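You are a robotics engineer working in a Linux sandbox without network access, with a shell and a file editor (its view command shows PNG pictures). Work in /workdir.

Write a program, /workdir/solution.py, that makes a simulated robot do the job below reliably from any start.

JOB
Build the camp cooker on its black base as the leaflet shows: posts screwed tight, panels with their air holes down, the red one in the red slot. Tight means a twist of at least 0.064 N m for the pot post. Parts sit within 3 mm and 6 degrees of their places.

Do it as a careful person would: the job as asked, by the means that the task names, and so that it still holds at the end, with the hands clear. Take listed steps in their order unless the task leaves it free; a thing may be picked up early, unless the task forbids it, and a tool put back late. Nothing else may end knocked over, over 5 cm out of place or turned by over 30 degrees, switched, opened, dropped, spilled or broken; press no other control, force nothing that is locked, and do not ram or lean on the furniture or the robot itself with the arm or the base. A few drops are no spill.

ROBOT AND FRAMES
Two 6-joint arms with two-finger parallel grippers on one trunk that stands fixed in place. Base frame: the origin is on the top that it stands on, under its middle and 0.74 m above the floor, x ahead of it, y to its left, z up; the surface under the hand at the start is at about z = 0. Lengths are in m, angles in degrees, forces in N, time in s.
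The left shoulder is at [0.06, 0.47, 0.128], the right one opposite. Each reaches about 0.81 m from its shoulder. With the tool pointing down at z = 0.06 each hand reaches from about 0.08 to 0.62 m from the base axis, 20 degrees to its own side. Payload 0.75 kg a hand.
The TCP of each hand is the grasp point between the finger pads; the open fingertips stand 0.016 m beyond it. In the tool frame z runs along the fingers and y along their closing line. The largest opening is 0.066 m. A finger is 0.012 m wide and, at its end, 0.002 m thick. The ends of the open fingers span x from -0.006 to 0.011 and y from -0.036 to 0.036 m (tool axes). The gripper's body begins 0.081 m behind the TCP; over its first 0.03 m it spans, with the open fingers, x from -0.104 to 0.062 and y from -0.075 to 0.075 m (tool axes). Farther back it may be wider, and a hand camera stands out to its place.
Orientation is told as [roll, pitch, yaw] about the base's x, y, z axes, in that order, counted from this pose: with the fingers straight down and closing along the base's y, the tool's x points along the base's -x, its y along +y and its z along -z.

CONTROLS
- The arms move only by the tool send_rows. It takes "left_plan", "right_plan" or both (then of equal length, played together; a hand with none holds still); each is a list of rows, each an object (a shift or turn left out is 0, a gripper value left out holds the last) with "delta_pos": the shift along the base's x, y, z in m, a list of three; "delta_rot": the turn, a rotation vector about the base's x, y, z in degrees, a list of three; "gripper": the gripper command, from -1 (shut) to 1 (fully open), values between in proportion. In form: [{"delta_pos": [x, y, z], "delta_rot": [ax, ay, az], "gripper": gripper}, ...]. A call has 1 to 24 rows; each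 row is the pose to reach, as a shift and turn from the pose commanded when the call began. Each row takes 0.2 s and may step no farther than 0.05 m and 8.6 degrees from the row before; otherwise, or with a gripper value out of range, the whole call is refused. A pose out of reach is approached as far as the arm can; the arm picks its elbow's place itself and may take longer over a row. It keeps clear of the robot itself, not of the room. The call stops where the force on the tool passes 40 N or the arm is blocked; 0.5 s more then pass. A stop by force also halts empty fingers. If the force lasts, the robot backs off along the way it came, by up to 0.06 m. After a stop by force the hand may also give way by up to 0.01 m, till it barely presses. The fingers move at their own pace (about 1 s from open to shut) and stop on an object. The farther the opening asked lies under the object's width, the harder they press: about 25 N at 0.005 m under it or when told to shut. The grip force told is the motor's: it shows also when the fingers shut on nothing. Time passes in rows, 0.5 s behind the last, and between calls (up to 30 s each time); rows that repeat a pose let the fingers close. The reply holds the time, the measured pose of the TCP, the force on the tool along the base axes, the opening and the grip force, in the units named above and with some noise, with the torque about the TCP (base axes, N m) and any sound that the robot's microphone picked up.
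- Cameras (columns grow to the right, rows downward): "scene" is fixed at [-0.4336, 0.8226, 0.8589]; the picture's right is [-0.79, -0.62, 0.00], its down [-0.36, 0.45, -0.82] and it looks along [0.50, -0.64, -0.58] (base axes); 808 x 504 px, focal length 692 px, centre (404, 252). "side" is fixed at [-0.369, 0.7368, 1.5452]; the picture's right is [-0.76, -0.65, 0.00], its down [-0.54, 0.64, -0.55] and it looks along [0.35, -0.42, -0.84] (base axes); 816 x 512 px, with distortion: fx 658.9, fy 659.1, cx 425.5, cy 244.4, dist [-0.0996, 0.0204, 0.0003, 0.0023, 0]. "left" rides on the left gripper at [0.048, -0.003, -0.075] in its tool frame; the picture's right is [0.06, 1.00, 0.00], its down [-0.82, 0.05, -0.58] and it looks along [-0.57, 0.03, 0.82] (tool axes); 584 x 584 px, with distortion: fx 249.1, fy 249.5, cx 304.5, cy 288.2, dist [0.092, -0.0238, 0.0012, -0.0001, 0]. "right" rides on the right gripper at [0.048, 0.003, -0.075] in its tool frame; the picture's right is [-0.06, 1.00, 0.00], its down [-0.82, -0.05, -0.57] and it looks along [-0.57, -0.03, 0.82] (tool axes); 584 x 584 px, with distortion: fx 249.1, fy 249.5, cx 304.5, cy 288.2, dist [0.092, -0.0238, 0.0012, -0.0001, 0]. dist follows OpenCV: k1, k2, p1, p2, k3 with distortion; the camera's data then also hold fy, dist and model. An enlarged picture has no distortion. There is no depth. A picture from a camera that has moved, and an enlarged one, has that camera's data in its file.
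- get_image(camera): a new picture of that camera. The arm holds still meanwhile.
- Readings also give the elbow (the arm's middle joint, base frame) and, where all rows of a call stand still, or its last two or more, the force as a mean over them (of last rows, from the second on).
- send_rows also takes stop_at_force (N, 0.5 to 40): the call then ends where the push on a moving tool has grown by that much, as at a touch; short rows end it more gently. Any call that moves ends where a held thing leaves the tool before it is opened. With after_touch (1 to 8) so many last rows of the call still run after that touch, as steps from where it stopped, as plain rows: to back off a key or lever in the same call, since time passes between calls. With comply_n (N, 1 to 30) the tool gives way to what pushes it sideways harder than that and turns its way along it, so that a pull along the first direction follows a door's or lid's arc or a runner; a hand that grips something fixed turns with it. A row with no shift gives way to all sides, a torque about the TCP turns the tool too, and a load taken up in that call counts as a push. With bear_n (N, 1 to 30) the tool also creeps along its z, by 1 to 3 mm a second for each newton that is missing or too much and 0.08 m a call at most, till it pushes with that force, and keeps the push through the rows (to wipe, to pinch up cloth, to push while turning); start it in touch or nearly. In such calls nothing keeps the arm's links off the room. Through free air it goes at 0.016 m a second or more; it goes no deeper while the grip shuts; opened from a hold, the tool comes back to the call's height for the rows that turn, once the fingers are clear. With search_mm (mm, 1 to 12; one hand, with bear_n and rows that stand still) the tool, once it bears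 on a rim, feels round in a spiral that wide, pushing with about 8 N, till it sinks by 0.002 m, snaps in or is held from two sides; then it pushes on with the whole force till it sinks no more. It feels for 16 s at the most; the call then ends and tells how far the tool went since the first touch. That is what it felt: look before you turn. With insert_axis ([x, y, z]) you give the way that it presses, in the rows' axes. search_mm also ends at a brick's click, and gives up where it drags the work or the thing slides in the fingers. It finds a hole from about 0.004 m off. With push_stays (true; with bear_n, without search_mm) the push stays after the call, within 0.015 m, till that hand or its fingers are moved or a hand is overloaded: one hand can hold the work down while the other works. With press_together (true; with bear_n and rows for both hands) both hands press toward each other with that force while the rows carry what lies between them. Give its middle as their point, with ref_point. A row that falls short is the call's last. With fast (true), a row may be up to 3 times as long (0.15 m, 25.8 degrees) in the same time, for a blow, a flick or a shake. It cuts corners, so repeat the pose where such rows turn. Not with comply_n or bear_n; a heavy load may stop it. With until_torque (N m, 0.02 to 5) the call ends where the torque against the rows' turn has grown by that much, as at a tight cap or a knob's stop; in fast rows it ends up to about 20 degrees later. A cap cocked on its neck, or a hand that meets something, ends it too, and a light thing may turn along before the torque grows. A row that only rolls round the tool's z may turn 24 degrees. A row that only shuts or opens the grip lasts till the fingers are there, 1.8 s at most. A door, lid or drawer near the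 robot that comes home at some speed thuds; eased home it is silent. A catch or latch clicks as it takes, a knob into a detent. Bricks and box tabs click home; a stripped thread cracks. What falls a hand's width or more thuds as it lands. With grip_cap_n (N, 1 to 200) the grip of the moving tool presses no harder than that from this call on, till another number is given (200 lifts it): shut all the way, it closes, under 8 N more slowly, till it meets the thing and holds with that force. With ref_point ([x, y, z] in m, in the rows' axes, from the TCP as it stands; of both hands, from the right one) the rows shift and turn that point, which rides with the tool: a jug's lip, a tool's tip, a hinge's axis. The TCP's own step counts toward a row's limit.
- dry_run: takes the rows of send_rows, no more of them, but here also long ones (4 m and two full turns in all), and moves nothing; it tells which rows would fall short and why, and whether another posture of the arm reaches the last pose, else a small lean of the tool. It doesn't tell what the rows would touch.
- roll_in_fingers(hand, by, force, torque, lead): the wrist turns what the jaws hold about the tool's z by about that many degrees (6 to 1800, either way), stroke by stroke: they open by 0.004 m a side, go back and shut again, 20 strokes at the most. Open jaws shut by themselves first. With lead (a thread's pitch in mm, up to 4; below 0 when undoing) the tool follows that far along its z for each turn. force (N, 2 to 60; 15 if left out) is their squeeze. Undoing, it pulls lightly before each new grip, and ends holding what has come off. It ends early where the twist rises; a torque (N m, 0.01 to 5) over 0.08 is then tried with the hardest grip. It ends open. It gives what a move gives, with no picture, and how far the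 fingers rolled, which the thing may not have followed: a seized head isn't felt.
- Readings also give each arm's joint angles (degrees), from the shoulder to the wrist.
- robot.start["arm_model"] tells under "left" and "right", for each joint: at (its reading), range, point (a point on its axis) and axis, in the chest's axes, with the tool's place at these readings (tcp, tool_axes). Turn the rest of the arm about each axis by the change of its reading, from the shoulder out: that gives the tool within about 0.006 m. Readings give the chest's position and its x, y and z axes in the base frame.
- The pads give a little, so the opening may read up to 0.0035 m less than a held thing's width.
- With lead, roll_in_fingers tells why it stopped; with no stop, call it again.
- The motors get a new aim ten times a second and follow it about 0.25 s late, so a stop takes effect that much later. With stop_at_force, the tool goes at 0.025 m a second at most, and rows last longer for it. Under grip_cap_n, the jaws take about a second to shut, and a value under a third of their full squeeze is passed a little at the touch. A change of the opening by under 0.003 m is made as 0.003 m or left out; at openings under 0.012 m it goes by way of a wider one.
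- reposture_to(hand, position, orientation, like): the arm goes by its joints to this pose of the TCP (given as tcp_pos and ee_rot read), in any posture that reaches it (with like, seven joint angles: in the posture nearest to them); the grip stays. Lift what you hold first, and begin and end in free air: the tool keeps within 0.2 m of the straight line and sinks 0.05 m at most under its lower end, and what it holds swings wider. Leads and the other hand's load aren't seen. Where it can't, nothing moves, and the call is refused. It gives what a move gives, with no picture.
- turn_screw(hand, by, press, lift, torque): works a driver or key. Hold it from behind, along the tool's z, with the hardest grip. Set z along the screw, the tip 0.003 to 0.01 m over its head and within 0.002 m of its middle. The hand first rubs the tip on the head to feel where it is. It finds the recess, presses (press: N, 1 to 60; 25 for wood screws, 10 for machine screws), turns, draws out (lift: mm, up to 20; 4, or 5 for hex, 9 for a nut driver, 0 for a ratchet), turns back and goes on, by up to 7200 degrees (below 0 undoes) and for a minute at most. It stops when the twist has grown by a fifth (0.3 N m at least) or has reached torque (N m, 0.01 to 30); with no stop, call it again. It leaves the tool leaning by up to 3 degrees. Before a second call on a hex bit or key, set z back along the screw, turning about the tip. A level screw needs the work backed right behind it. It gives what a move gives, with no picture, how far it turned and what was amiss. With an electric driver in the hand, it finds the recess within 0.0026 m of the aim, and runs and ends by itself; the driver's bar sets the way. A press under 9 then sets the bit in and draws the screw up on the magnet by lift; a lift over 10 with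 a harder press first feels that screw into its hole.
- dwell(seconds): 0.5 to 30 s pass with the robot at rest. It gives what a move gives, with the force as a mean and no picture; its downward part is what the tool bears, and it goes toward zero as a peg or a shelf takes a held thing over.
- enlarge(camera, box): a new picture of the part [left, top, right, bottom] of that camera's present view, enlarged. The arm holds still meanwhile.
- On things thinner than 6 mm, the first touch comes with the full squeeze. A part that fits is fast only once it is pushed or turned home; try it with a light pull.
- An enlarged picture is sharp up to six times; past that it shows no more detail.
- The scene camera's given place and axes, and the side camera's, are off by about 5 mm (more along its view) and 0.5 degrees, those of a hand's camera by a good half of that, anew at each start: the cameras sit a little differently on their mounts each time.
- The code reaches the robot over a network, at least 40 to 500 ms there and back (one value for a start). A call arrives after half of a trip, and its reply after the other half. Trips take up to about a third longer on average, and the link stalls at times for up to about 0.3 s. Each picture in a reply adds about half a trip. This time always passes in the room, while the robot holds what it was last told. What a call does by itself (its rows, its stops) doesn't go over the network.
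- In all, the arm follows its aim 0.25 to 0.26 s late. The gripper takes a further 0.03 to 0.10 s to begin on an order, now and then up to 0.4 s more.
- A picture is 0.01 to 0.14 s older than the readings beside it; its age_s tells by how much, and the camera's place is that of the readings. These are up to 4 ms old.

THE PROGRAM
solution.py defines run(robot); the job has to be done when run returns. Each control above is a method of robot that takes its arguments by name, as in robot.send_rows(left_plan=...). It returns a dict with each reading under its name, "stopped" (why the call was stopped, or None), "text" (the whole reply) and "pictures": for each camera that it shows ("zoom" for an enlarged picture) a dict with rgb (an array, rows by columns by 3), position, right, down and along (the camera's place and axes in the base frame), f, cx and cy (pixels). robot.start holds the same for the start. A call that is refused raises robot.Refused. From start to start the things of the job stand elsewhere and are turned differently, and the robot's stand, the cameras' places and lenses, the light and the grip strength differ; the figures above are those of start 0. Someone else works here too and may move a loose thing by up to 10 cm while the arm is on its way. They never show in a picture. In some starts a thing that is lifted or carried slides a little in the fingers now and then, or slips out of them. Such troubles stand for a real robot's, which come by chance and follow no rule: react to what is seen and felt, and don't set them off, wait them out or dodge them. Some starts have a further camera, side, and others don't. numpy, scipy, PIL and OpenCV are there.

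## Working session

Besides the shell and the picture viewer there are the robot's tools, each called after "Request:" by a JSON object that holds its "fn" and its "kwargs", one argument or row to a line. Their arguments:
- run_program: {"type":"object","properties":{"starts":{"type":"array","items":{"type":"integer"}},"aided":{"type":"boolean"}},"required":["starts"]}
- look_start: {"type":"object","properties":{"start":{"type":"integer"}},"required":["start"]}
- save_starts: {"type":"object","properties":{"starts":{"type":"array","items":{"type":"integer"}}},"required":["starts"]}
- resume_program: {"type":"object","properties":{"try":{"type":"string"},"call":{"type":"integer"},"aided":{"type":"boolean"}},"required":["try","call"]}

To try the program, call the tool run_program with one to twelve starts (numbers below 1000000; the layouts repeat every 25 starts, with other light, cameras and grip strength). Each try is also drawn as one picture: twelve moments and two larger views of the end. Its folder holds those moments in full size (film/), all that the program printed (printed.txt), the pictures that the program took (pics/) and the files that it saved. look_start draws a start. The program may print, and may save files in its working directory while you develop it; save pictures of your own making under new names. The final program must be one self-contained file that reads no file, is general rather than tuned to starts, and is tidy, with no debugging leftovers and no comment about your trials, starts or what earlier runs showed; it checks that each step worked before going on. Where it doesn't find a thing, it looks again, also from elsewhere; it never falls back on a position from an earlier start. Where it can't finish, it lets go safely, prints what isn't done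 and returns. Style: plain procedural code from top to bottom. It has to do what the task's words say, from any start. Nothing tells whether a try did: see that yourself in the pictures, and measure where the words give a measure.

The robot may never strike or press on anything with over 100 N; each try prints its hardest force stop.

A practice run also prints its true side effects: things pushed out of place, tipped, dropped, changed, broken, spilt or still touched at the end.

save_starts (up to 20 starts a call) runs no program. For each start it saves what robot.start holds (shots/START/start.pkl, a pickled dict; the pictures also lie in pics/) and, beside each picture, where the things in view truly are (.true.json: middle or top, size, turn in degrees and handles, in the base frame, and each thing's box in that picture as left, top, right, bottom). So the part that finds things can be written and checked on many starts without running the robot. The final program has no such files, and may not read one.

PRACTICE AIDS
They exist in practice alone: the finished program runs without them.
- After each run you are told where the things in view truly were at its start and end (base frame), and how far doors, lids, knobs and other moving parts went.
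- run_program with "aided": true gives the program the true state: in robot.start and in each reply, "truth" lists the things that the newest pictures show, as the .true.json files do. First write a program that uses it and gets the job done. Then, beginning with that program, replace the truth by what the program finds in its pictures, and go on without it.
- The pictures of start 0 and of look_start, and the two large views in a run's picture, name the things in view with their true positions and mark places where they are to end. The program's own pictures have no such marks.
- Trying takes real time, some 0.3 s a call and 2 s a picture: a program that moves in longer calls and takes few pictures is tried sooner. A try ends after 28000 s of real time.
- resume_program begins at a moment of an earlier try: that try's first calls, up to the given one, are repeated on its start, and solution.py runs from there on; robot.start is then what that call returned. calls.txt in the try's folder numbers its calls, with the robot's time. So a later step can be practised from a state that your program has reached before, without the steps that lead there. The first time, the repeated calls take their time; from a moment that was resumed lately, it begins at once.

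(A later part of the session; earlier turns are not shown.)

```bash
cd /workdir && cat src/60_move.py src/70_job.py
```

```text
# ---------------------------------------------------------------- taking and putting


def sight_base(arm):
    """Notes where the base is now; it slides a little when it is worked on."""
    view = look(arm, base_outline(), margin=4)
    guess = search_pose([view], BASE, cell.base, spread(4, 4, 0.5, 0, 0, 3), blur=2, tries=800)
    fit = fit_pose([view], BASE, guess, spread(2, 2, 1, 0.3, 0.3, 1), reaches=(5, 3, 2, 2))
    if fit.share > 0.55 and fit.count > 25:
        cell.base = shift(*fit.pose[:3, 3]) @ spin(bearing(fit.pose[:3, 0]))


def sight_standing(arm, thing, pose, off, views):
    """Adds a close view of a part that should stand within so many millimetres of the pose. Gives its pose, or None."""
    views.append(look(arm, apply(pose, thing.edges[:, :3]), margin=25))
    pivot, doubt, prior = shift(z=thing.top), loose_doubt(thing), None
    if thing.turns != 2:
        span = spread(off + 4, off + 4, 3 * len(views), 2 + off / 2, 2 + off / 2, (4 + 2 * off) * (thing.turns < 6))
    elif len(views) > 1:
        span = spread(off + 3, off + 8, 7, 8, 10, 2 + off)
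    else:
        pivot, span = shift(z=0.005), spread(3 + 1.5 * off, 1.5 * off, 0, 8, 0, 1 + off)
        doubt, prior = span + spread(0.3, 0.15), pose
    fits = []
    while len(fits) < 3 and all(fit.share < 0.8 for fit in fits):
        guess = search_pose(views, thing, pose, span, (2, 3, 1.5)[len(fits)], 6000, pivot)
        fits.append(fit_pose(views, thing, guess, doubt, (6, 4, 3, 2), prior, pivot))
    best = max(fits, key=lambda fit: fit.share)
    return best.pose if best.share > (0.55 if prior is None else 0.66) else None


def step_aside(arm, target):
    """Moves the camera to see the target from another side."""
    ahead, now = bearing(target - arm.shoulder), bearing(-true_tool(arm)[:3, 0])
    heading = ahead - np.copysign(60 * DEG, wrap(now - ahead))
    carry(arm, aloft(arm, within_reach(arm, viewpoint(target, heading, 0.16, 10 * DEG), target)))


def check_grip(arm, thing):
    if not max(0.4 * MM, thing.width - 0.005) < arm.opening < thing.width + 0.003:
        raise Lost("the %s is not in the fingers" % thing.name)


def sight_held(arm, part):
    """Notes how the part sits in the fingers; it may have slid."""
    thing, pose = part.thing, pose_of(part)
    check_grip(arm, thing)
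    view, pivot = look(arm, apply(pose, thing.edges[:, :3])), inv(part.pose) @ shift(*PAD)
    play = spread(1, 0.4, 1, 0.3, 2, 0.5) if thing.turns == 2 else spread(1.5, 1, 1.5, 3, 3, 2)
    best = fit_pose([view], thing, pose, play, (5, 4, 3, 2), pivot=pivot)
    for span, good in ((play * [3, 2, 3, 1, 2, 1], 0.96 if thing.turns == 2 else 0.8), (play * [5, 2, 8, 2, 8, 2], 0.8)):
        if best.share < good:
            guess = search_pose([view], thing, pose, span, 1.5, 5000, pivot)
            fit = fit_pose([view], thing, guess, span, (4, 3, 2), pose, pivot)
            best = fit if fit.share > best.share + (0.025 if thing.turns == 2 else 0.08) else best
    if best.share > 0.5:
        part.pose = inv(view.tool) @ best.pose


def clear_of(thing, grip):
    """How far above the grip the fingertips are clear of the part."""
    return max(0.03, thing.height + 0.014 - apply(grip, [0, 0, TIP])[2])


def take(plan, part):
    """Grips the part and lifts it clear."""
    arm, thing, pose = plan.arm, part.thing, plan.start
    lift = shift(z=clear_of(thing, plan.grip))
    take_turn(arm)
    set_opening(arm, thing.clear)
    goal = pose @ plan.grip
    for _ in range(3):
        carry(arm, lift @ goal)
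        pose = sight_standing(arm, thing, pose, 4, [])
        if pose is None:
            raise Lost("the %s is not where it was" % thing.name)
        part.pose, part.carrier = pose, None
        if thing.turns == 2:
            pose = righted(pose @ shift(z=thing.top - 0.015)) @ shift(z=0.015 - thing.top)
        goal = pose @ plan.grip
        if norm(gap(true_tool(arm), goal)[:2]) < 0.005:
            break
    creep(arm, goal, learn=0.5)
    settle(arm, goal)
    x, y, z = apply(inv(true_tool(arm)) @ goal, PAD) - PAD
    if norm([x, y, z]) > 0.005:
        creep(arm, lift @ goal)
        raise Trouble("the fingers did not get round the %s" % thing.name)
    set_opening(arm, 0, grip_cap_n=thing.squeeze)
    part.pose, part.carrier = shift(x, 0, z) @ inv(plan.grip), arm.hand
    check_grip(arm, thing)
    creep(arm, shift(z=0.03) @ goal, pace=0.008)
    sight_held(arm, part)


def off_seat(thing, pose, seat):
    """How far beside and above its seat a part is: a panel by its foot, a round part by its rim."""
    mark = [0, 0, 0.005 if thing.turns == 2 else thing.top]
    offset = apply(pose, mark) - apply(seat, mark)
    return norm(offset[:2]), offset[2]


def put(plan, part):
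    """Sets the held part into its seat. Where it lands on a rim it is lifted and tried again, a little to one side."""
    arm, thing = plan.arm, part.thing

    def goal(height, aside=(0, 0)):
        return shift(*aside, height) @ cell.base @ plan.seat @ inv(part.pose)
    hover, blocked = thing.entry + 0.005, 0
    carry(arm, goal(thing.entry + 0.016))
    for attempt in range(16):
        sight_base(arm)
        sight_held(arm, part)
        aside = 0.0007 * max(0, blocked - 1) ** 0.5 * spin(2.4 * blocked)[:2, 0]
        creep(arm, goal(hover, aside), learn=0.6)
        settle(arm, goal(hover, aside), part.pose[:3, 3], 1.3 * MM, 2)
        if thing.entry > 0.01 and hover > thing.entry:
            creep(arm, goal(thing.entry - 0.007, aside), learn=0)
        if off_seat(thing, pose_of(part), cell.base @ plan.seat)[1] < thing.entry - 0.002 or thing.entry < 0.01:
            creep(arm, goal(-0.002, aside), learn=0)
        sight_held(arm, part)
        beside, above = off_seat(thing, pose_of(part), cell.base @ plan.seat)
        if above > max(0.0034, 0.3 * thing.entry):
            blocked, hover = blocked + 1, thing.entry + 0.005
        elif beside > thing.slack + 0.1 * MM * attempt:
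            hover = 0.005
        else:
            return
        creep(arm, goal(hover + 0.003, aside), learn=0.6)
    raise Trouble("the %s did not go into its seat" % thing.name)


def release(plan, part):
    """Takes the push off, opens the fingers and draws them away."""
    arm, thing = plan.arm, part.thing
    creep(arm, shift(z=0.001) @ true_tool(arm), learn=0)
    here = true_tool(arm)
    part.pose, part.carrier = inv(cell.base) @ pose_of(part), "base"
    set_opening(arm, min(WIDEST, thing.width + 0.012))
    creep(arm, shift(z=clear_of(thing, plan.grip)) @ here, pace=0.008)


def sits_well(part, seat):
    """Whether the part is in its seat; a panel may still lean there."""
    thing = part.thing
    beside, above = off_seat(thing, part.pose, seat)
    turned = abs(wrap(bearing(part.pose[:3, 0]) - bearing(seat[:3, 0]), 2 * np.pi / thing.turns)) * (thing.turns < 6)
    return beside < 2.5 * MM and abs(above) < 2.3 * MM and turned < 4 * DEG and tilt_of(part.pose) < (8 if thing.turns == 2 else 5) * DEG


def is_seated(arm, part, seat):
    """Sights the part on the base and tells whether it sits as it should; in doubt it looks from a second side too."""
    thing, views = part.thing, []
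    expected = seat if thing.turns == 2 else righted(part.pose @ shift(z=thing.top)) @ shift(z=-thing.top)
    for off in (0, 6):
        if views:
            step_aside(arm, apply(cell.base @ expected, [0, 0, thing.top]))
        sight_base(arm)
        pose = sight_standing(arm, thing, cell.base @ expected, off, views)
        if pose is not None:
            part.pose = inv(cell.base) @ pose
            if sits_well(part, seat):
                return True
    if pose is None:
        raise Lost("the %s does not show in its seat" % thing.name)
    return False


def stands_firm(part, seat, within):
    """Whether a panel is upright in its slot; a tall one only stays so if it also sits there corner to corner."""
    lean = apply(inv(seat) @ part.pose, [0, 0, part.thing.top])[1]
    askew = abs(wrap(bearing(part.pose[:3, 0]) - bearing(seat[:3, 0]), np.pi))
    return abs(lean) < within and (askew > 0.3 * DEG or part.thing is RED_PANEL)


def wedge(part, seat):
    """Stands a panel upright: it is loose in its slot, so its top is pinched a little askew and let go till it stays."""
    thing = part.thing
    plan = plan_wedge(part, seat)
    arm, top = plan.arm, [0, 0, thing.top]
    take_turn(arm)
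    set_opening(arm, thing.clear)
    astride = shift(*(apply(part.pose, top) - apply(seat, top)) / 2) @ plan.seat @ plan.grip
    carry(arm, shift(z=0.025) @ cell.base @ astride)
    sight_base(arm)
    creep(arm, cell.base @ astride, learn=0.5)
    for attempt in range(14):
        settle(arm, cell.base @ plan.seat @ plan.grip, PAD, 0.9 * MM, 4)
        set_opening(arm, 0, grip_cap_n=thing.squeeze)
        set_opening(arm, thing.clear)
        sight_base(arm)
        pose = sight_standing(arm, thing, cell.base @ seat, 0, [])
        if pose is None:
            break
        part.pose = inv(cell.base) @ pose
        if stands_firm(part, seat, min(1.4 + 0.2 * attempt, 2.8) * MM):
            break
    creep(arm, shift(z=0.03) @ true_tool(arm), pace=0.008)
    return arm


def stand_panel(part, seat):
    """Sees to it that a panel in its slot stands upright. Tells whether it does."""
    for _ in range(3):
        if not stands_firm(part, seat, 2.8 * MM) and not is_seated(wedge(part, seat), part, seat):
            return False
    return stands_firm(part, seat, 2.8 * MM)


# ---------------------------------------------------------------- screwing

STROKE = 310 * DEG


def screwing_grip(arm, part, roll):
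    """The hand upright on the post, its wrist rolled so far clockwise from the middle."""
    spot = np.r_[apply(cell.base, part.seat[:3, 3])[:2], cell.base[2, 3] + PLATE + 0.058]
    joints = posture(arm, hand_pose(spot, bearing(spot - arm.shoulder)) @ shift(*-PAD), elbow=16)
    if joints is None:
        raise Trouble("the %s hand cannot reach the post" % arm.hand)
    return hand_pose(spot, bearing(spot - arm.shoulder)) @ spin(roll - joints[5] * arm.clockwise) @ shift(*-PAD)


def roll_to(arm, part, roll, step=22 * DEG, **options):
    """Rolls the hand round the post. Tells whether it got there."""
    first, path = arm.joints[5] * arm.clockwise, [arm.joints]
    for angle in np.linspace(first, roll, int(abs(roll - first) / step) + 2)[1:]:
        path.append(solve_joints(arm, screwing_grip(arm, part, angle), path[-1]))
    return send_path(arm, path[1:], 0.5 * ("until_torque" not in options), fast=step > 8 * DEG, **options)


def grip_post(arm, part, roll):
    """Opens, rolls back and takes the post anew in the middle of the pads."""
    set_opening(arm, 0.03)
    roll_to(arm, part, roll)
    sight_base(arm)
    settle(arm, screwing_grip(arm, part, roll), PAD, 1.5 * MM, 2)
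    set_opening(arm, 0, grip_cap_n=POST.squeeze)
    check_grip(arm, POST)


def over_post(arm, part, roll):
    grip = screwing_grip(arm, part, roll)
    return within_reach(arm, shift(z=0.048) @ grip, apply(shift(z=0.048) @ grip, PAD), elbow=24)


def screw(part):
    """Screws a post that stands on its stud down, stroke by stroke, till the fingers slip on it."""
    spot = pose_of(part)[:3, 3]
    arm = min(cell.arms, key=lambda arm: norm(arm.shoulder + arm.unknowns[:3] - spot))
    take_turn(arm)
    set_opening(arm, 0.03)
    carry(arm, over_post(arm, part, 0))
    if not is_seated(arm, part, part.seat):
        raise Trouble("the post does not stand on its stud")
    carry(arm, over_post(arm, part, 0))
    creep(arm, screwing_grip(arm, part, 0))
    tight = False
    for _ in range(12):
        grip_post(arm, part, -STROKE / 2)
        if roll_to(arm, part, STROKE / 2, until_torque=0.08):
            continue
        grip_post(arm, part, -25 * DEG)
        roll_to(arm, part, 25 * DEG, 5 * DEG, until_torque=0.25)
        tight = cell.reading[arm.hand + "_moment"][2] > 0.09 and arm.opening > POST.width - 0.0015
        if tight:
            break
    set_opening(arm, 0.03)
    creep(arm, over_post(arm, part, arm.joints[5] * arm.clockwise), pace=0.008)
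    part.pose = shift(z=-THREAD) @ part.seat
    if not (tight and is_seated(arm, part, shift(z=-THREAD) @ part.seat)):
        raise Trouble("the post did not get tight")


# ---------------------------------------------------------------- the job

THREAD = 0.004
KIT = [RING, POT, LID, STOVE, PAN, COVER] + [POST] * 3 + [TALL_PANEL] * 5 + [RED_PANEL]


def stud(angle):
    return spin(angle * DEG) @ shift(STUD_RADIUS, 0, PLATE + THREAD)


def slot(angle):
    return spin(angle * DEG) @ shift(SLOT_RADIUS, 0, PLATE) @ spin(90 * DEG)


def prepare(robot):
    """Calibrates both arms on the base and finds the parts."""
    cell.robot, cell.base, cell.anchored = robot, None, False
    cell.parts = [SimpleNamespace(thing=thing, pose=None, carrier=None, seat=None) for thing in KIT]
    cell.left, cell.right = cell.arms = [new_arm(robot.start, hand) for hand in ("left", "right")]
    take_reading(robot.start)
    views = []
    for arm in cell.arms:
        arm.lens = make_view(arm, robot.start["pictures"][arm.hand])
    for arm in (cell.right, cell.left):
        take_turn(arm)
        calibrate_arm(arm)
        views += survey(arm)
    for thing in {thing.name: thing for thing in KIT}.values():
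        find(views, thing)


def relay_plan(part, seat):
    """Where no one arm can do the move: the best first leg to an empty slot, from which the other arm can go on."""
    before, options = (part.pose, part.carrier), []
    for stopover in [slot(angle) for angle in range(0, 360, 60)] if part.thing.turns == 2 else []:
        if all(other.seat is None or norm((other.seat - stopover)[:3, 3]) > 0.01 for other in cell.parts):
            first = plan_move(part, stopover, cell.arms)
            part.pose, part.carrier = stopover, "base"
            second = first and plan_move(part, seat, cell.arms)
            part.pose, part.carrier = before
            options += [(first.cost + second.cost, first)] if second else []
    if not options:
        raise Trouble("no hand can bring the %s to its seat" % part.thing.name)
    return min(options, key=lambda option: option[0])[1]


def let_go(arm):
    """Opens the fingers and lifts them clear."""
    set_opening(arm, min(WIDEST, arm.opening + 0.016))
    carry(arm, aloft(arm, true_tool(arm)))


def fit_part(thing, seat, host=None):
    """Brings a loose part of this kind to its seat (base frame); on a host it follows the host's real place most of the way."""
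    loose = [part for part in cell.parts if part.thing is thing and part.seat is None]
    part = min(loose, key=lambda part: np.inf if part.pose is None else norm(gap(pose_of(part), cell.base)[:2]))
    aim = seat
    if host is not None:
        under = next(other for other in cell.parts if other.thing is host)
        aim = shift(*0.7 * apply(under.pose, [0, 0, host.top])[:2]) @ seat
    if thing is RED_PANEL:
        aim = seat @ shift(z=0.008) @ frame(turn([6 * DEG, 0, 0])) @ shift(z=-0.004)
    if part.pose is None:
        look_for(part, None)
    for attempt in range(7):
        direct = plan_move(part, aim, cell.arms)
        plan = direct or relay_plan(part, aim)
        try:
            take(plan, part)
            put(plan, part)
            release(plan, part)
            if is_seated(plan.arm, part, seat if direct else plan.seat) and direct and (thing.turns != 2 or stand_panel(part, seat)):
                part.seat = seat
                return
        except Lost as trouble:
            print(trouble)
            spot = pose_of(part)[:3, 3]
            part.pose, part.carrier = None, None
            let_go(plan.arm)
            look_for(part, spot)
        except Trouble as trouble:
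            print(trouble)
            if part.carrier == plan.arm.hand:
                raise
    raise Trouble("the %s would not stay in its seat" % thing.name)


def check_panels():
    """Looks at every panel again and stands those upright that have come to lean."""
    for part in cell.parts:
        if part.thing.turns == 2 and part.seat is not None:
            plan = plan_wedge(part, part.seat)
            take_turn(plan.arm)
            set_opening(plan.arm, part.thing.clear)
            carry(plan.arm, shift(z=0.035) @ cell.base @ plan.seat @ plan.grip)
            if not (is_seated(plan.arm, part, part.seat) and stand_panel(part, part.seat)):
                raise Trouble("a %s does not stand upright in its slot" % part.thing.name)


def screw_post(angle):
    screw(next(part for part in cell.parts if part.seat is not None and np.allclose(part.seat, stud(angle))))


STEPS = [("post at %d degrees" % angle, fit_part, POST, stud(angle)) for angle in (-120, 0, 120)]
STEPS += [("tightening the post at %d degrees" % angle, screw_post, angle) for angle in (-120, 0, 120)]
STEPS += [("pan", fit_part, PAN, shift(z=PLATE)),
          ("stove", fit_part, STOVE, shift(z=PLATE + 0.0024), PAN),
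          ("cover", fit_part, COVER, shift(z=PLATE + 0.0424), STOVE),
          ("ring", fit_part, RING, shift(z=PLATE + 0.07))]
STEPS += [("tall panel at %d degrees" % angle, fit_part, TALL_PANEL, slot(angle)) for angle in (-60, -120, 0, 60, 120)]
STEPS += [("red panel", fit_part, RED_PANEL, slot(180)),
          ("standing the panels upright", check_panels),
          ("pot", fit_part, POT, shift(z=PLATE + 0.074) @ spin(90 * DEG)),
          ("lid", fit_part, LID, shift(z=PLATE + 0.136), POT),
          ("the last look at the panels", check_panels)]


def run(robot):
    steps = list(STEPS)
    try:
        prepare(robot)
        while steps:
            _, action, *arguments = steps[0]
            action(*arguments)
            steps.pop(0)
    except (Trouble, robot.Refused) as trouble:
        print("Stopped: %s. Not done: %s." % (trouble, ", ".join(step[0] for step in steps)))
    for arm in cell.arms:
        park(arm)
```

```bash
cd /workdir && cat dev/trace.py dev/wrap.py dev/x3.py dev/build.sh dev/off.py dev/fits.py tmp/sub.py tmp/pn.py; ls runs | tail -12
```

```text
# ---- whole-job tracing
import builtins
TR=open('trace.txt','w')
def print(*a,**k):
    k.pop('file',None); builtins.print(*a,**k,file=TR,flush=True)
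def say(*a): print(*a); builtins.print(*a)
def now(): return f'c{cell.robot.n} t{cell.reading["clock"]:.0f}'
def F(x): return '['+' '.join(f'{v:.1f}' for v in x)+']'
def err(arm,goal,p): return (gap(true_tool(arm)@shift(*p),goal@shift(*p))*S6)
def _wrap(name,after=None,before=None):
    f=globals()[name]
    def g(*a,**k):
        if before: before(*a,**k)
        r=f(*a,**k)
        if after: after(r,*a,**k)
        return r
    globals()[name]=g
def _moved(tag):
    def h(r,arm,goal,*a,**k):
        p=a[0] if tag=='settle' and a else PAD
        print(f'   {tag:6s} {now()} off',F(-err(arm,goal,p)),'z %.1f'%(true_tool(arm)[2,3]*1e3),'F',F(arm.force))
    return h
_wrap('creep',_moved('creep')); _wrap('settle',_moved('settle'))
_wrap('set_opening',lambda r,arm,w,**k: print(f'   grip   {now()} {w*1e3:.0f} -> {arm.opening*1e3:.1f} {cell.reading[arm.hand+"_finger_force"]}N'))
_wrap('roll_to',lambda r,arm,part,roll,*a,**k: print(f'   roll   {now()} to {roll/DEG:.0f} at {arm.joints[5]*arm.clockwise/DEG:.0f} off',F(-err(arm,screwing_grip(arm,part,arm.joints[5]*arm.clockwise),PAD)),f'open {arm.opening*1e3:.1f} F',F(arm.force),'Mz',cell.reading[arm.hand+'_moment'][2]))
_wrap('take',before=lambda plan,part: print(f' take {part.thing.name} {now()} {plan.arm.hand} cost {plan.cost:.1f} at',F(plan.start[:3,3]*1e3),'grip',F(apply(plan.grip,PAD)*1e3),f'lean {180-tilt_of(plan.grip)/DEG:.0f}'))
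_wrap('put',before=lambda plan,part: print(f' put {now()}',F(plan.seat[:3,3]*1e3)))
_wrap('release',before=lambda plan,part: print(f' release {now()}'))
_wrap('look_for',before=lambda part,spot: say(f' look_for {part.thing.name} {now()}',spot),after=lambda r,part,spot: say('   found',F(part.pose[:3,3]*1e3),f'tilt {tilt_of(part.pose)/DEG:.0f}'))
_wrap('off_seat',lambda r,thing,pose,seat: print(f'   off_seat beside {r[0]*1e3:.1f} above {r[1]*1e3:.1f} tilt {tilt_of(pose)/DEG:.1f}'))
_wrap('is_seated',lambda r,arm,part,seat: (print(f' seated {r} {now()}'),rel(part.thing,seat)))
_wrap('examine',lambda r,views,thing,pose: print(f'   examine {thing.name} {r[0]:.2f}',F(r[1][:3,3]*1e3)))
NAMES={'pot post':POST,'priming pan':PAN,'red can stove':STOVE,'copper filler cover':COVER,'pot ring':RING,'tall windscreen panel':TALL_PANEL,'low windscreen panel':RED_PANEL,'blue brew pot':POT,'blue brew lid':LID}
def rel(name,seat):
    b=[t for t in cell.robot.truth or [] if t['name']=='cooker base']
    if not b: return
    B=shift(*b[0]['centre'][:2],MAT)@spin((b[0]['yaw']+90)*DEG); T=[t for t in cell.robot.truth if NAMES.get(t['name']) is name]
    if T:
        t=min(T,key=lambda t:norm(apply(inv(B),t['centre'])[:2]-seat[:2,3])); print('   TRUTH',name.name,F((apply(inv(B),t['centre'])-seat[:3,3]-[0,0,t['size'][2]/2])*1e3),'yaw',t['yaw'],'tilt',t['tilt'],'base',b[0]['centre'],b[0]['yaw'],'panels',[x['tilt'] for x in cell.robot.truth if 'panel' in x['name'] and x['foot_top_z'][0]>0.015])

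_wrap('plan_wedge',lambda r,part,seat: print(f' plan_wedge {now()} {r.arm.hand} cost {r.cost:.1f} pad',F(apply(r.grip,PAD)*1e3),'axis',F(np.degrees(np.arcsin(r.grip[:2,2]))),'room',F(np.sort(clearances(apply(cell.base@r.seat@r.grip,hand_points(part.thing.clear)),obstacles(part)))[:2]*1e3)))
_wrap('stands_firm',lambda r,part,seat,w: print(f'   firm {r} {now()} lean %.1f yaw %.2f'%(apply(inv(seat)@part.pose,[0,0,part.thing.top])[1]*1e3,wrap(bearing(part.pose[:3,0])-bearing(seat[:3,0]),np.pi)/DEG)))
# ======== development wrapper
import pickle, time, os, traceback
np.set_printoptions(precision=2,suppress=True,linewidth=220)
S6=np.array([1e3,1e3,1e3,57.296,57.296,57.296])
LOG=[]; TRUTH={}; NFIT=[0]; DEV=SimpleNamespace(draw=True,save=True,nview=0)
class Proxy:
    def __init__(s,r): s._r=r; s.start=r.start; s.Refused=r.Refused; s.n=0; s.truth=r.start.get('truth')
    def __getattr__(s,name):
        def f(**k):
            r=getattr(s._r,name)(**k); s.n+=1
            if r.get('truth') is not None: s.truth=r['truth']
            LOG.append(dict(n=s.n,name=name,args=k,r={a:b for a,b in r.items() if a!='pictures'}))
            ex=[t for t in r['text'].split('\n') if t.split(':')[0] not in r and 'times;' not in t and t!='taken']
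            if ex or r['stopped']: print(f'   [{s.n} {name}]',r['stopped'],ex)
            return r
        return f
def truth(name,near=None):
    T=[t for t in cell.robot.truth or [] if name in t['name']]
    if near is not None: T=sorted(T,key=lambda t:norm(np.array(t['centre'])-near))[:1]
    return [(t['centre'],t['yaw'],t['tilt']) for t in T]
T0={}
def to_world(p):
    b=T0['cooker base'][0]; return apply(cell.base@inv(shift(b['centre'][0],b['centre'][1],MAT)@spin((b['yaw']+90)*DEG)),p)
def calib_report(arm):
    u=arm.unknowns; print(arm.hand,'base',untwist(cell.base)*S6,'stand',u[:6]*S6,'zero',u[6:12]/DEG,'sag',u[12:18]/DEG,'mount',u[18:]*S6)
    R=np.array([untwist(inv(s.base)@inv(true_tool(arm,s.joints)@true_mount(arm))@cell.base)*S6 for s in arm.sightings])
    print('   n',len(R),'res rms',np.sqrt((R**2).mean(0)),'max',abs(R).max(0))
def packview(v): return dict(hand=v.arm.hand,joints=v.joints,opening=v.opening,dist=v.dist,fx=v.fx,fy=v.fy,cx=v.cx,cy=v.cy,tool=v.tool,camera=v.camera,id=v.id,parts=[(p.thing.name,pose_of(p)) for p in cell.parts])
VIEWS={}; FITS=[]
_mv=make_view
def make_view(arm,picture):
    v=_mv(arm,picture); DEV.nview+=1; v.id=DEV.nview; v.rgb=picture['rgb']; v.call=cell.robot.n; VIEWS[v.id]=dict(packview(v),call=v.call,truth=cell.robot.truth,base=cell.base)
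    if DEV.save: cv2.imwrite(f'v{v.id:03d}.png',picture['rgb'][:,:,::-1])
    return v
def overlay(v,thing,pose,img=None,col=(0,255,0)):
    img=v.rgb[:,:,::-1].copy() if img is None else img; E=showing(v,thing,pose)
    if len(E):
        for u in edge_spots(v,pose,E)[0]: cv2.circle(img,(int(u[0]*16),int(u[1]*16)),18,col,-1,cv2.LINE_AA,4)
    return img
_fp=fit_pose
def fit_pose(views,thing,pose,doubt,reaches=(8,5,3,2),prior=None,pivot=np.eye(4)):
    f=_fp(views,thing,pose,doubt,reaches,prior,pivot); NFIT[0]+=1
    FITS.append(dict(n=NFIT[0],views=[packview(v) for v in views],pivot=pivot,thing=thing.name,pose0=pose,prior=prior,doubt=doubt,pose=f.pose,share=f.share,count=f.count))
    if DEV.draw: print(f'      fit{NFIT[0]} c{cell.robot.n} v{[v.id for v in views]} {thing.name} share {f.share:.2f} n {f.count} at',f.pose[:3,3]*1e3,f'tilt {tilt_of(f.pose)/DEG:.1f} d',gap(pose if prior is None else prior,f.pose)*S6)
    return f
def dev_run(robot,body):
    t0=time.time(); c0=time.process_time()
    for t in robot.start.get('truth') or []: T0.setdefault(t['name'],[]).append(t)
    try: body(Proxy(robot))
    except Exception: traceback.print_exc(file=__import__('sys').stdout)
    print('real',round(time.time()-t0),'cpu',round(time.process_time()-c0))
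    pickle.dump(dict(log=LOG,views=VIEWS,fits=FITS,extra=getattr(DEV,'extra',None),start={a:b for a,b in robot.start.items() if a!='pictures'}),open('log.pkl','wb'))
def checkpoint(name,**more):
    keep={k:v for k,v in vars(cell).items() if k not in('robot','reading')}
    for a in cell.arms: a.lens.rgb=None; a.lens.slopes={}; a.lens.image=np.zeros(a.lens.image.shape[:2]+(0,),np.float32)
    class P(pickle.Pickler):
        def persistent_id(s,o):
            if isinstance(o,SimpleNamespace) and hasattr(o,'edges') and hasattr(o,'hulls'): return o.name
    with open(f'ck_{name}.pkl','wb') as f: P(f).dump(dict(cell=keep,n=cell.robot.n,T0=T0,more=more,nview=DEV.nview))
    print(f'## checkpoint {name} at call {cell.robot.n} clock {cell.reading["clock"]}')
def restore(robot):
    import base64,io,zlib
    class U(pickle.Unpickler):
        def persistent_load(s,n): return [t for t in globals().values() if isinstance(t,SimpleNamespace) and hasattr(t,'hulls') and t.name==n][0]
    d=U(io.BytesIO(zlib.decompress(base64.b64decode(CK)))).load()
    vars(cell).update(d['cell']); cell.robot=robot; robot.n=d['n']; T0.clear(); T0.update(d['T0']); DEV.nview=d['nview']; take_reading(robot.start)
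    return d['more']
def state(arm,tag=''):
    T=true_tool(arm); print(f'  {tag} c{cell.robot.n} t{cell.reading["clock"]} {arm.hand} at',T[:3,3]*1e3,'open',round(arm.opening*1e3,1),'grip',cell.reading[arm.hand+'_finger_force'],'F',arm.force,'M',cell.reading[arm.hand+'_moment'])
def body(robot):
    k=0
    try:
        if CK: k=restore(robot)['k']
        else:
            prepare(robot); say('missing',[p.thing.name for p in cell.parts if p.pose is None]); checkpoint('00',k=0)
        while k<min(len(STEPS),LAST):
            print('==',STEPS[k][0],now()); STEPS[k][1](*STEPS[k][2:]); k+=1; checkpoint('%02d'%k,k=k)
    except (Trouble,robot.Refused) as e:
        say('STOPPED at',k,STEPS[k][0],now(),repr(e)); traceback.print_exc(file=TR); return
    for arm in cell.arms: park(arm)
    say('finished',now())
LAST=99
def run(robot): dev_run(robot,body)
#!/bin/bash
# usage: build.sh [experiment [checkpoint]]  -> solution.py
cd /workdir
python3 - "$@" <<'Q'
import sys,glob,os,base64,zlib
parts=sorted(glob.glob('src/[0-9]*.py'))
t=''.join(open(f).read() for f in parts)
t=t.replace('#PARTS\n',open('src/parts.py').read())
open('dev/core.py','w').write(t)
if len(sys.argv)>1:
    t+='\nCK=%r\n'%(base64.b64encode(zlib.compress(open(sys.argv[2],'rb').read())).decode() if len(sys.argv)>2 else None)
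    t+=open('dev/wrap.py').read()+open('dev/trace.py').read()+open(sys.argv[1]).read()
open('solution.py','w').write(t.rstrip()+'\n')
Q
python3 -c "import ast;ast.parse(open('/workdir/solution.py').read())"
import pickle,sys,numpy as np,cv2
sys.path.insert(0,'/workdir/dev'); sys.path.insert(0,'/workdir/tmp')
import core
from core import *
from mont import mont
np.set_printoptions(precision=2,suppress=True,linewidth=220)
S6=np.array([1e3,1e3,1e3,57.296,57.296,57.296])
cell.parts=[]
RUNS={}
def loadrun(run):
    if run not in RUNS: RUNS[run]=pickle.load(open(f'/workdir/runs/{run}/log.pkl','rb'))
    return RUNS[run]
def loadview(run,d):
    rgb=cv2.imread(f'/workdir/runs/{run}/v{d["id"]:03d}.png')[:,:,::-1].copy()
    v=SimpleNamespace(**d); v.rgb=rgb; v.image=cv2.GaussianBlur(rgb.astype(np.float32),(0,0),0.7); v.slopes={}
    v.arm=SimpleNamespace(hand=d['hand'],held=None); cell.base=RUNS[run]['views'][d['id']]['base'] if RUNS[run]['views'][d['id']]['base'] is not None else shift(.335,0,MAT)
    cell.parts=[SimpleNamespace(thing=THING(n),pose=p,carrier=None) for n,p in d.get('parts',[])]
    return v
def THING(n): return [t for t in vars(core).values() if isinstance(t,SimpleNamespace) and getattr(t,'name',0)==n][0]
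def dots(img,uv,col=(0,255,0),r=20):
    for u in uv:
        if np.all(np.abs(u)<3000): cv2.circle(img,(int(u[0]*16),int(u[1]*16)),r,col,-1,cv2.LINE_AA,4)
    return img
def overlay(v,thing,pose,img=None,col=(0,255,0)):
    img=v.rgb[:,:,::-1].copy() if img is None else img; E=showing(v,thing,pose)
    return dots(img,edge_spots(v,pose,E)[0],col) if len(E) else img
def sheet(ims,cols,scale,out='/workdir/tmp/m.png'):
    ims=[cv2.resize(i,None,fx=scale,fy=scale,interpolation=cv2.INTER_AREA) for i in ims]
    while len(ims)%cols: ims.append(ims[0]*0)
    cv2.imwrite(out,np.vstack([np.hstack(ims[i:i+cols]) for i in range(0,len(ims),cols)]))
from off import *
# usage: fits.py run cols scale fitnumbers...
run=sys.argv[1]; d=loadrun(run); ims=[]
for n in sys.argv[4:]:
    if n[0]=='v': ims.append(cv2.imread(f'/workdir/runs/{run}/v{int(n[1:]):03d}.png')); continue
    f=[f for f in d['fits'] if f['n']==int(n)][0]; v=loadview(run,f['views'][0]); img=overlay(v,THING(f['thing']),f['pose'])
    cv2.putText(img,f"{n} {f['thing']} {f['share']:.2f}",(5,20),0,0.7,(255,255,0),2); ims.append(img)
sheet([cv2.resize(i,(584,584)) for i in ims],int(sys.argv[2]),float(sys.argv[3]))
def sub(f,a,b):
    f='/workdir/'+f; t=open(f).read(); assert t.count(a)==1,(f,a,t.count(a)); open(f,'w').write(t.replace(a,b))
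def between(f,a,b,new):
    f='/workdir/'+f; t=open(f).read(); i=t.index(a); j=t.index(b,i) if b else len(t); open(f,'w').write(t[:i]+new+t[j:])
import sys; sys.path.insert(0,'/workdir/dev')
from off import *
import time
def survey_views(run):
    d=loadrun(run); ids=[]
    for hand in ('right','left'):
        ids+=[i for i,v in d['views'].items() if v['hand']==hand and v['dist'] is not None and i>2][1:5]
    vs=[loadview(run,d['views'][i]) for i in ids]
    cell.parts=[]; return vs,d
if __name__=='__main__':
  for s in (100,103,105,106,109,113,120,123):
    run=f'032_start{s}'; vs,d=survey_views(run)
    T=d['start']['truth']; b=[t for t in T if t['name']=='cooker base'][0]
    W=cell.base@inv(shift(b['centre'][0],b['centre'][1],MAT)@spin((b['yaw']+90)*DEG))
    out=[]
    P=sorted([t for t in T if 'panel' in t['name']],key=lambda t:t['centre'][1])
    y0=P[0]['centre'][1]
    for k in range(-1,7):
        pose=W@shift(0.4,y0+0.045*k,MAT)
        r=[]
        for th in (TALL_PANEL,RED_PANEL):
            m,p=examine(vs,th,pose@shift(y=0.004*(th is TALL_PANEL)))
            top=apply(inv(pose)@p,[0,0,th.top])*1e3
            r.append(f'{m:.2f}({top[0]:.0f},{top[1]:.0f})')
        out.append('/'.join(r))
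    print(s,'  '.join(out),flush=True)
030_start104
031_start101
031_start102
031_start104
032_start100
032_start103
032_start105
032_start106
032_start109
032_start113
032_start120
032_start123
```

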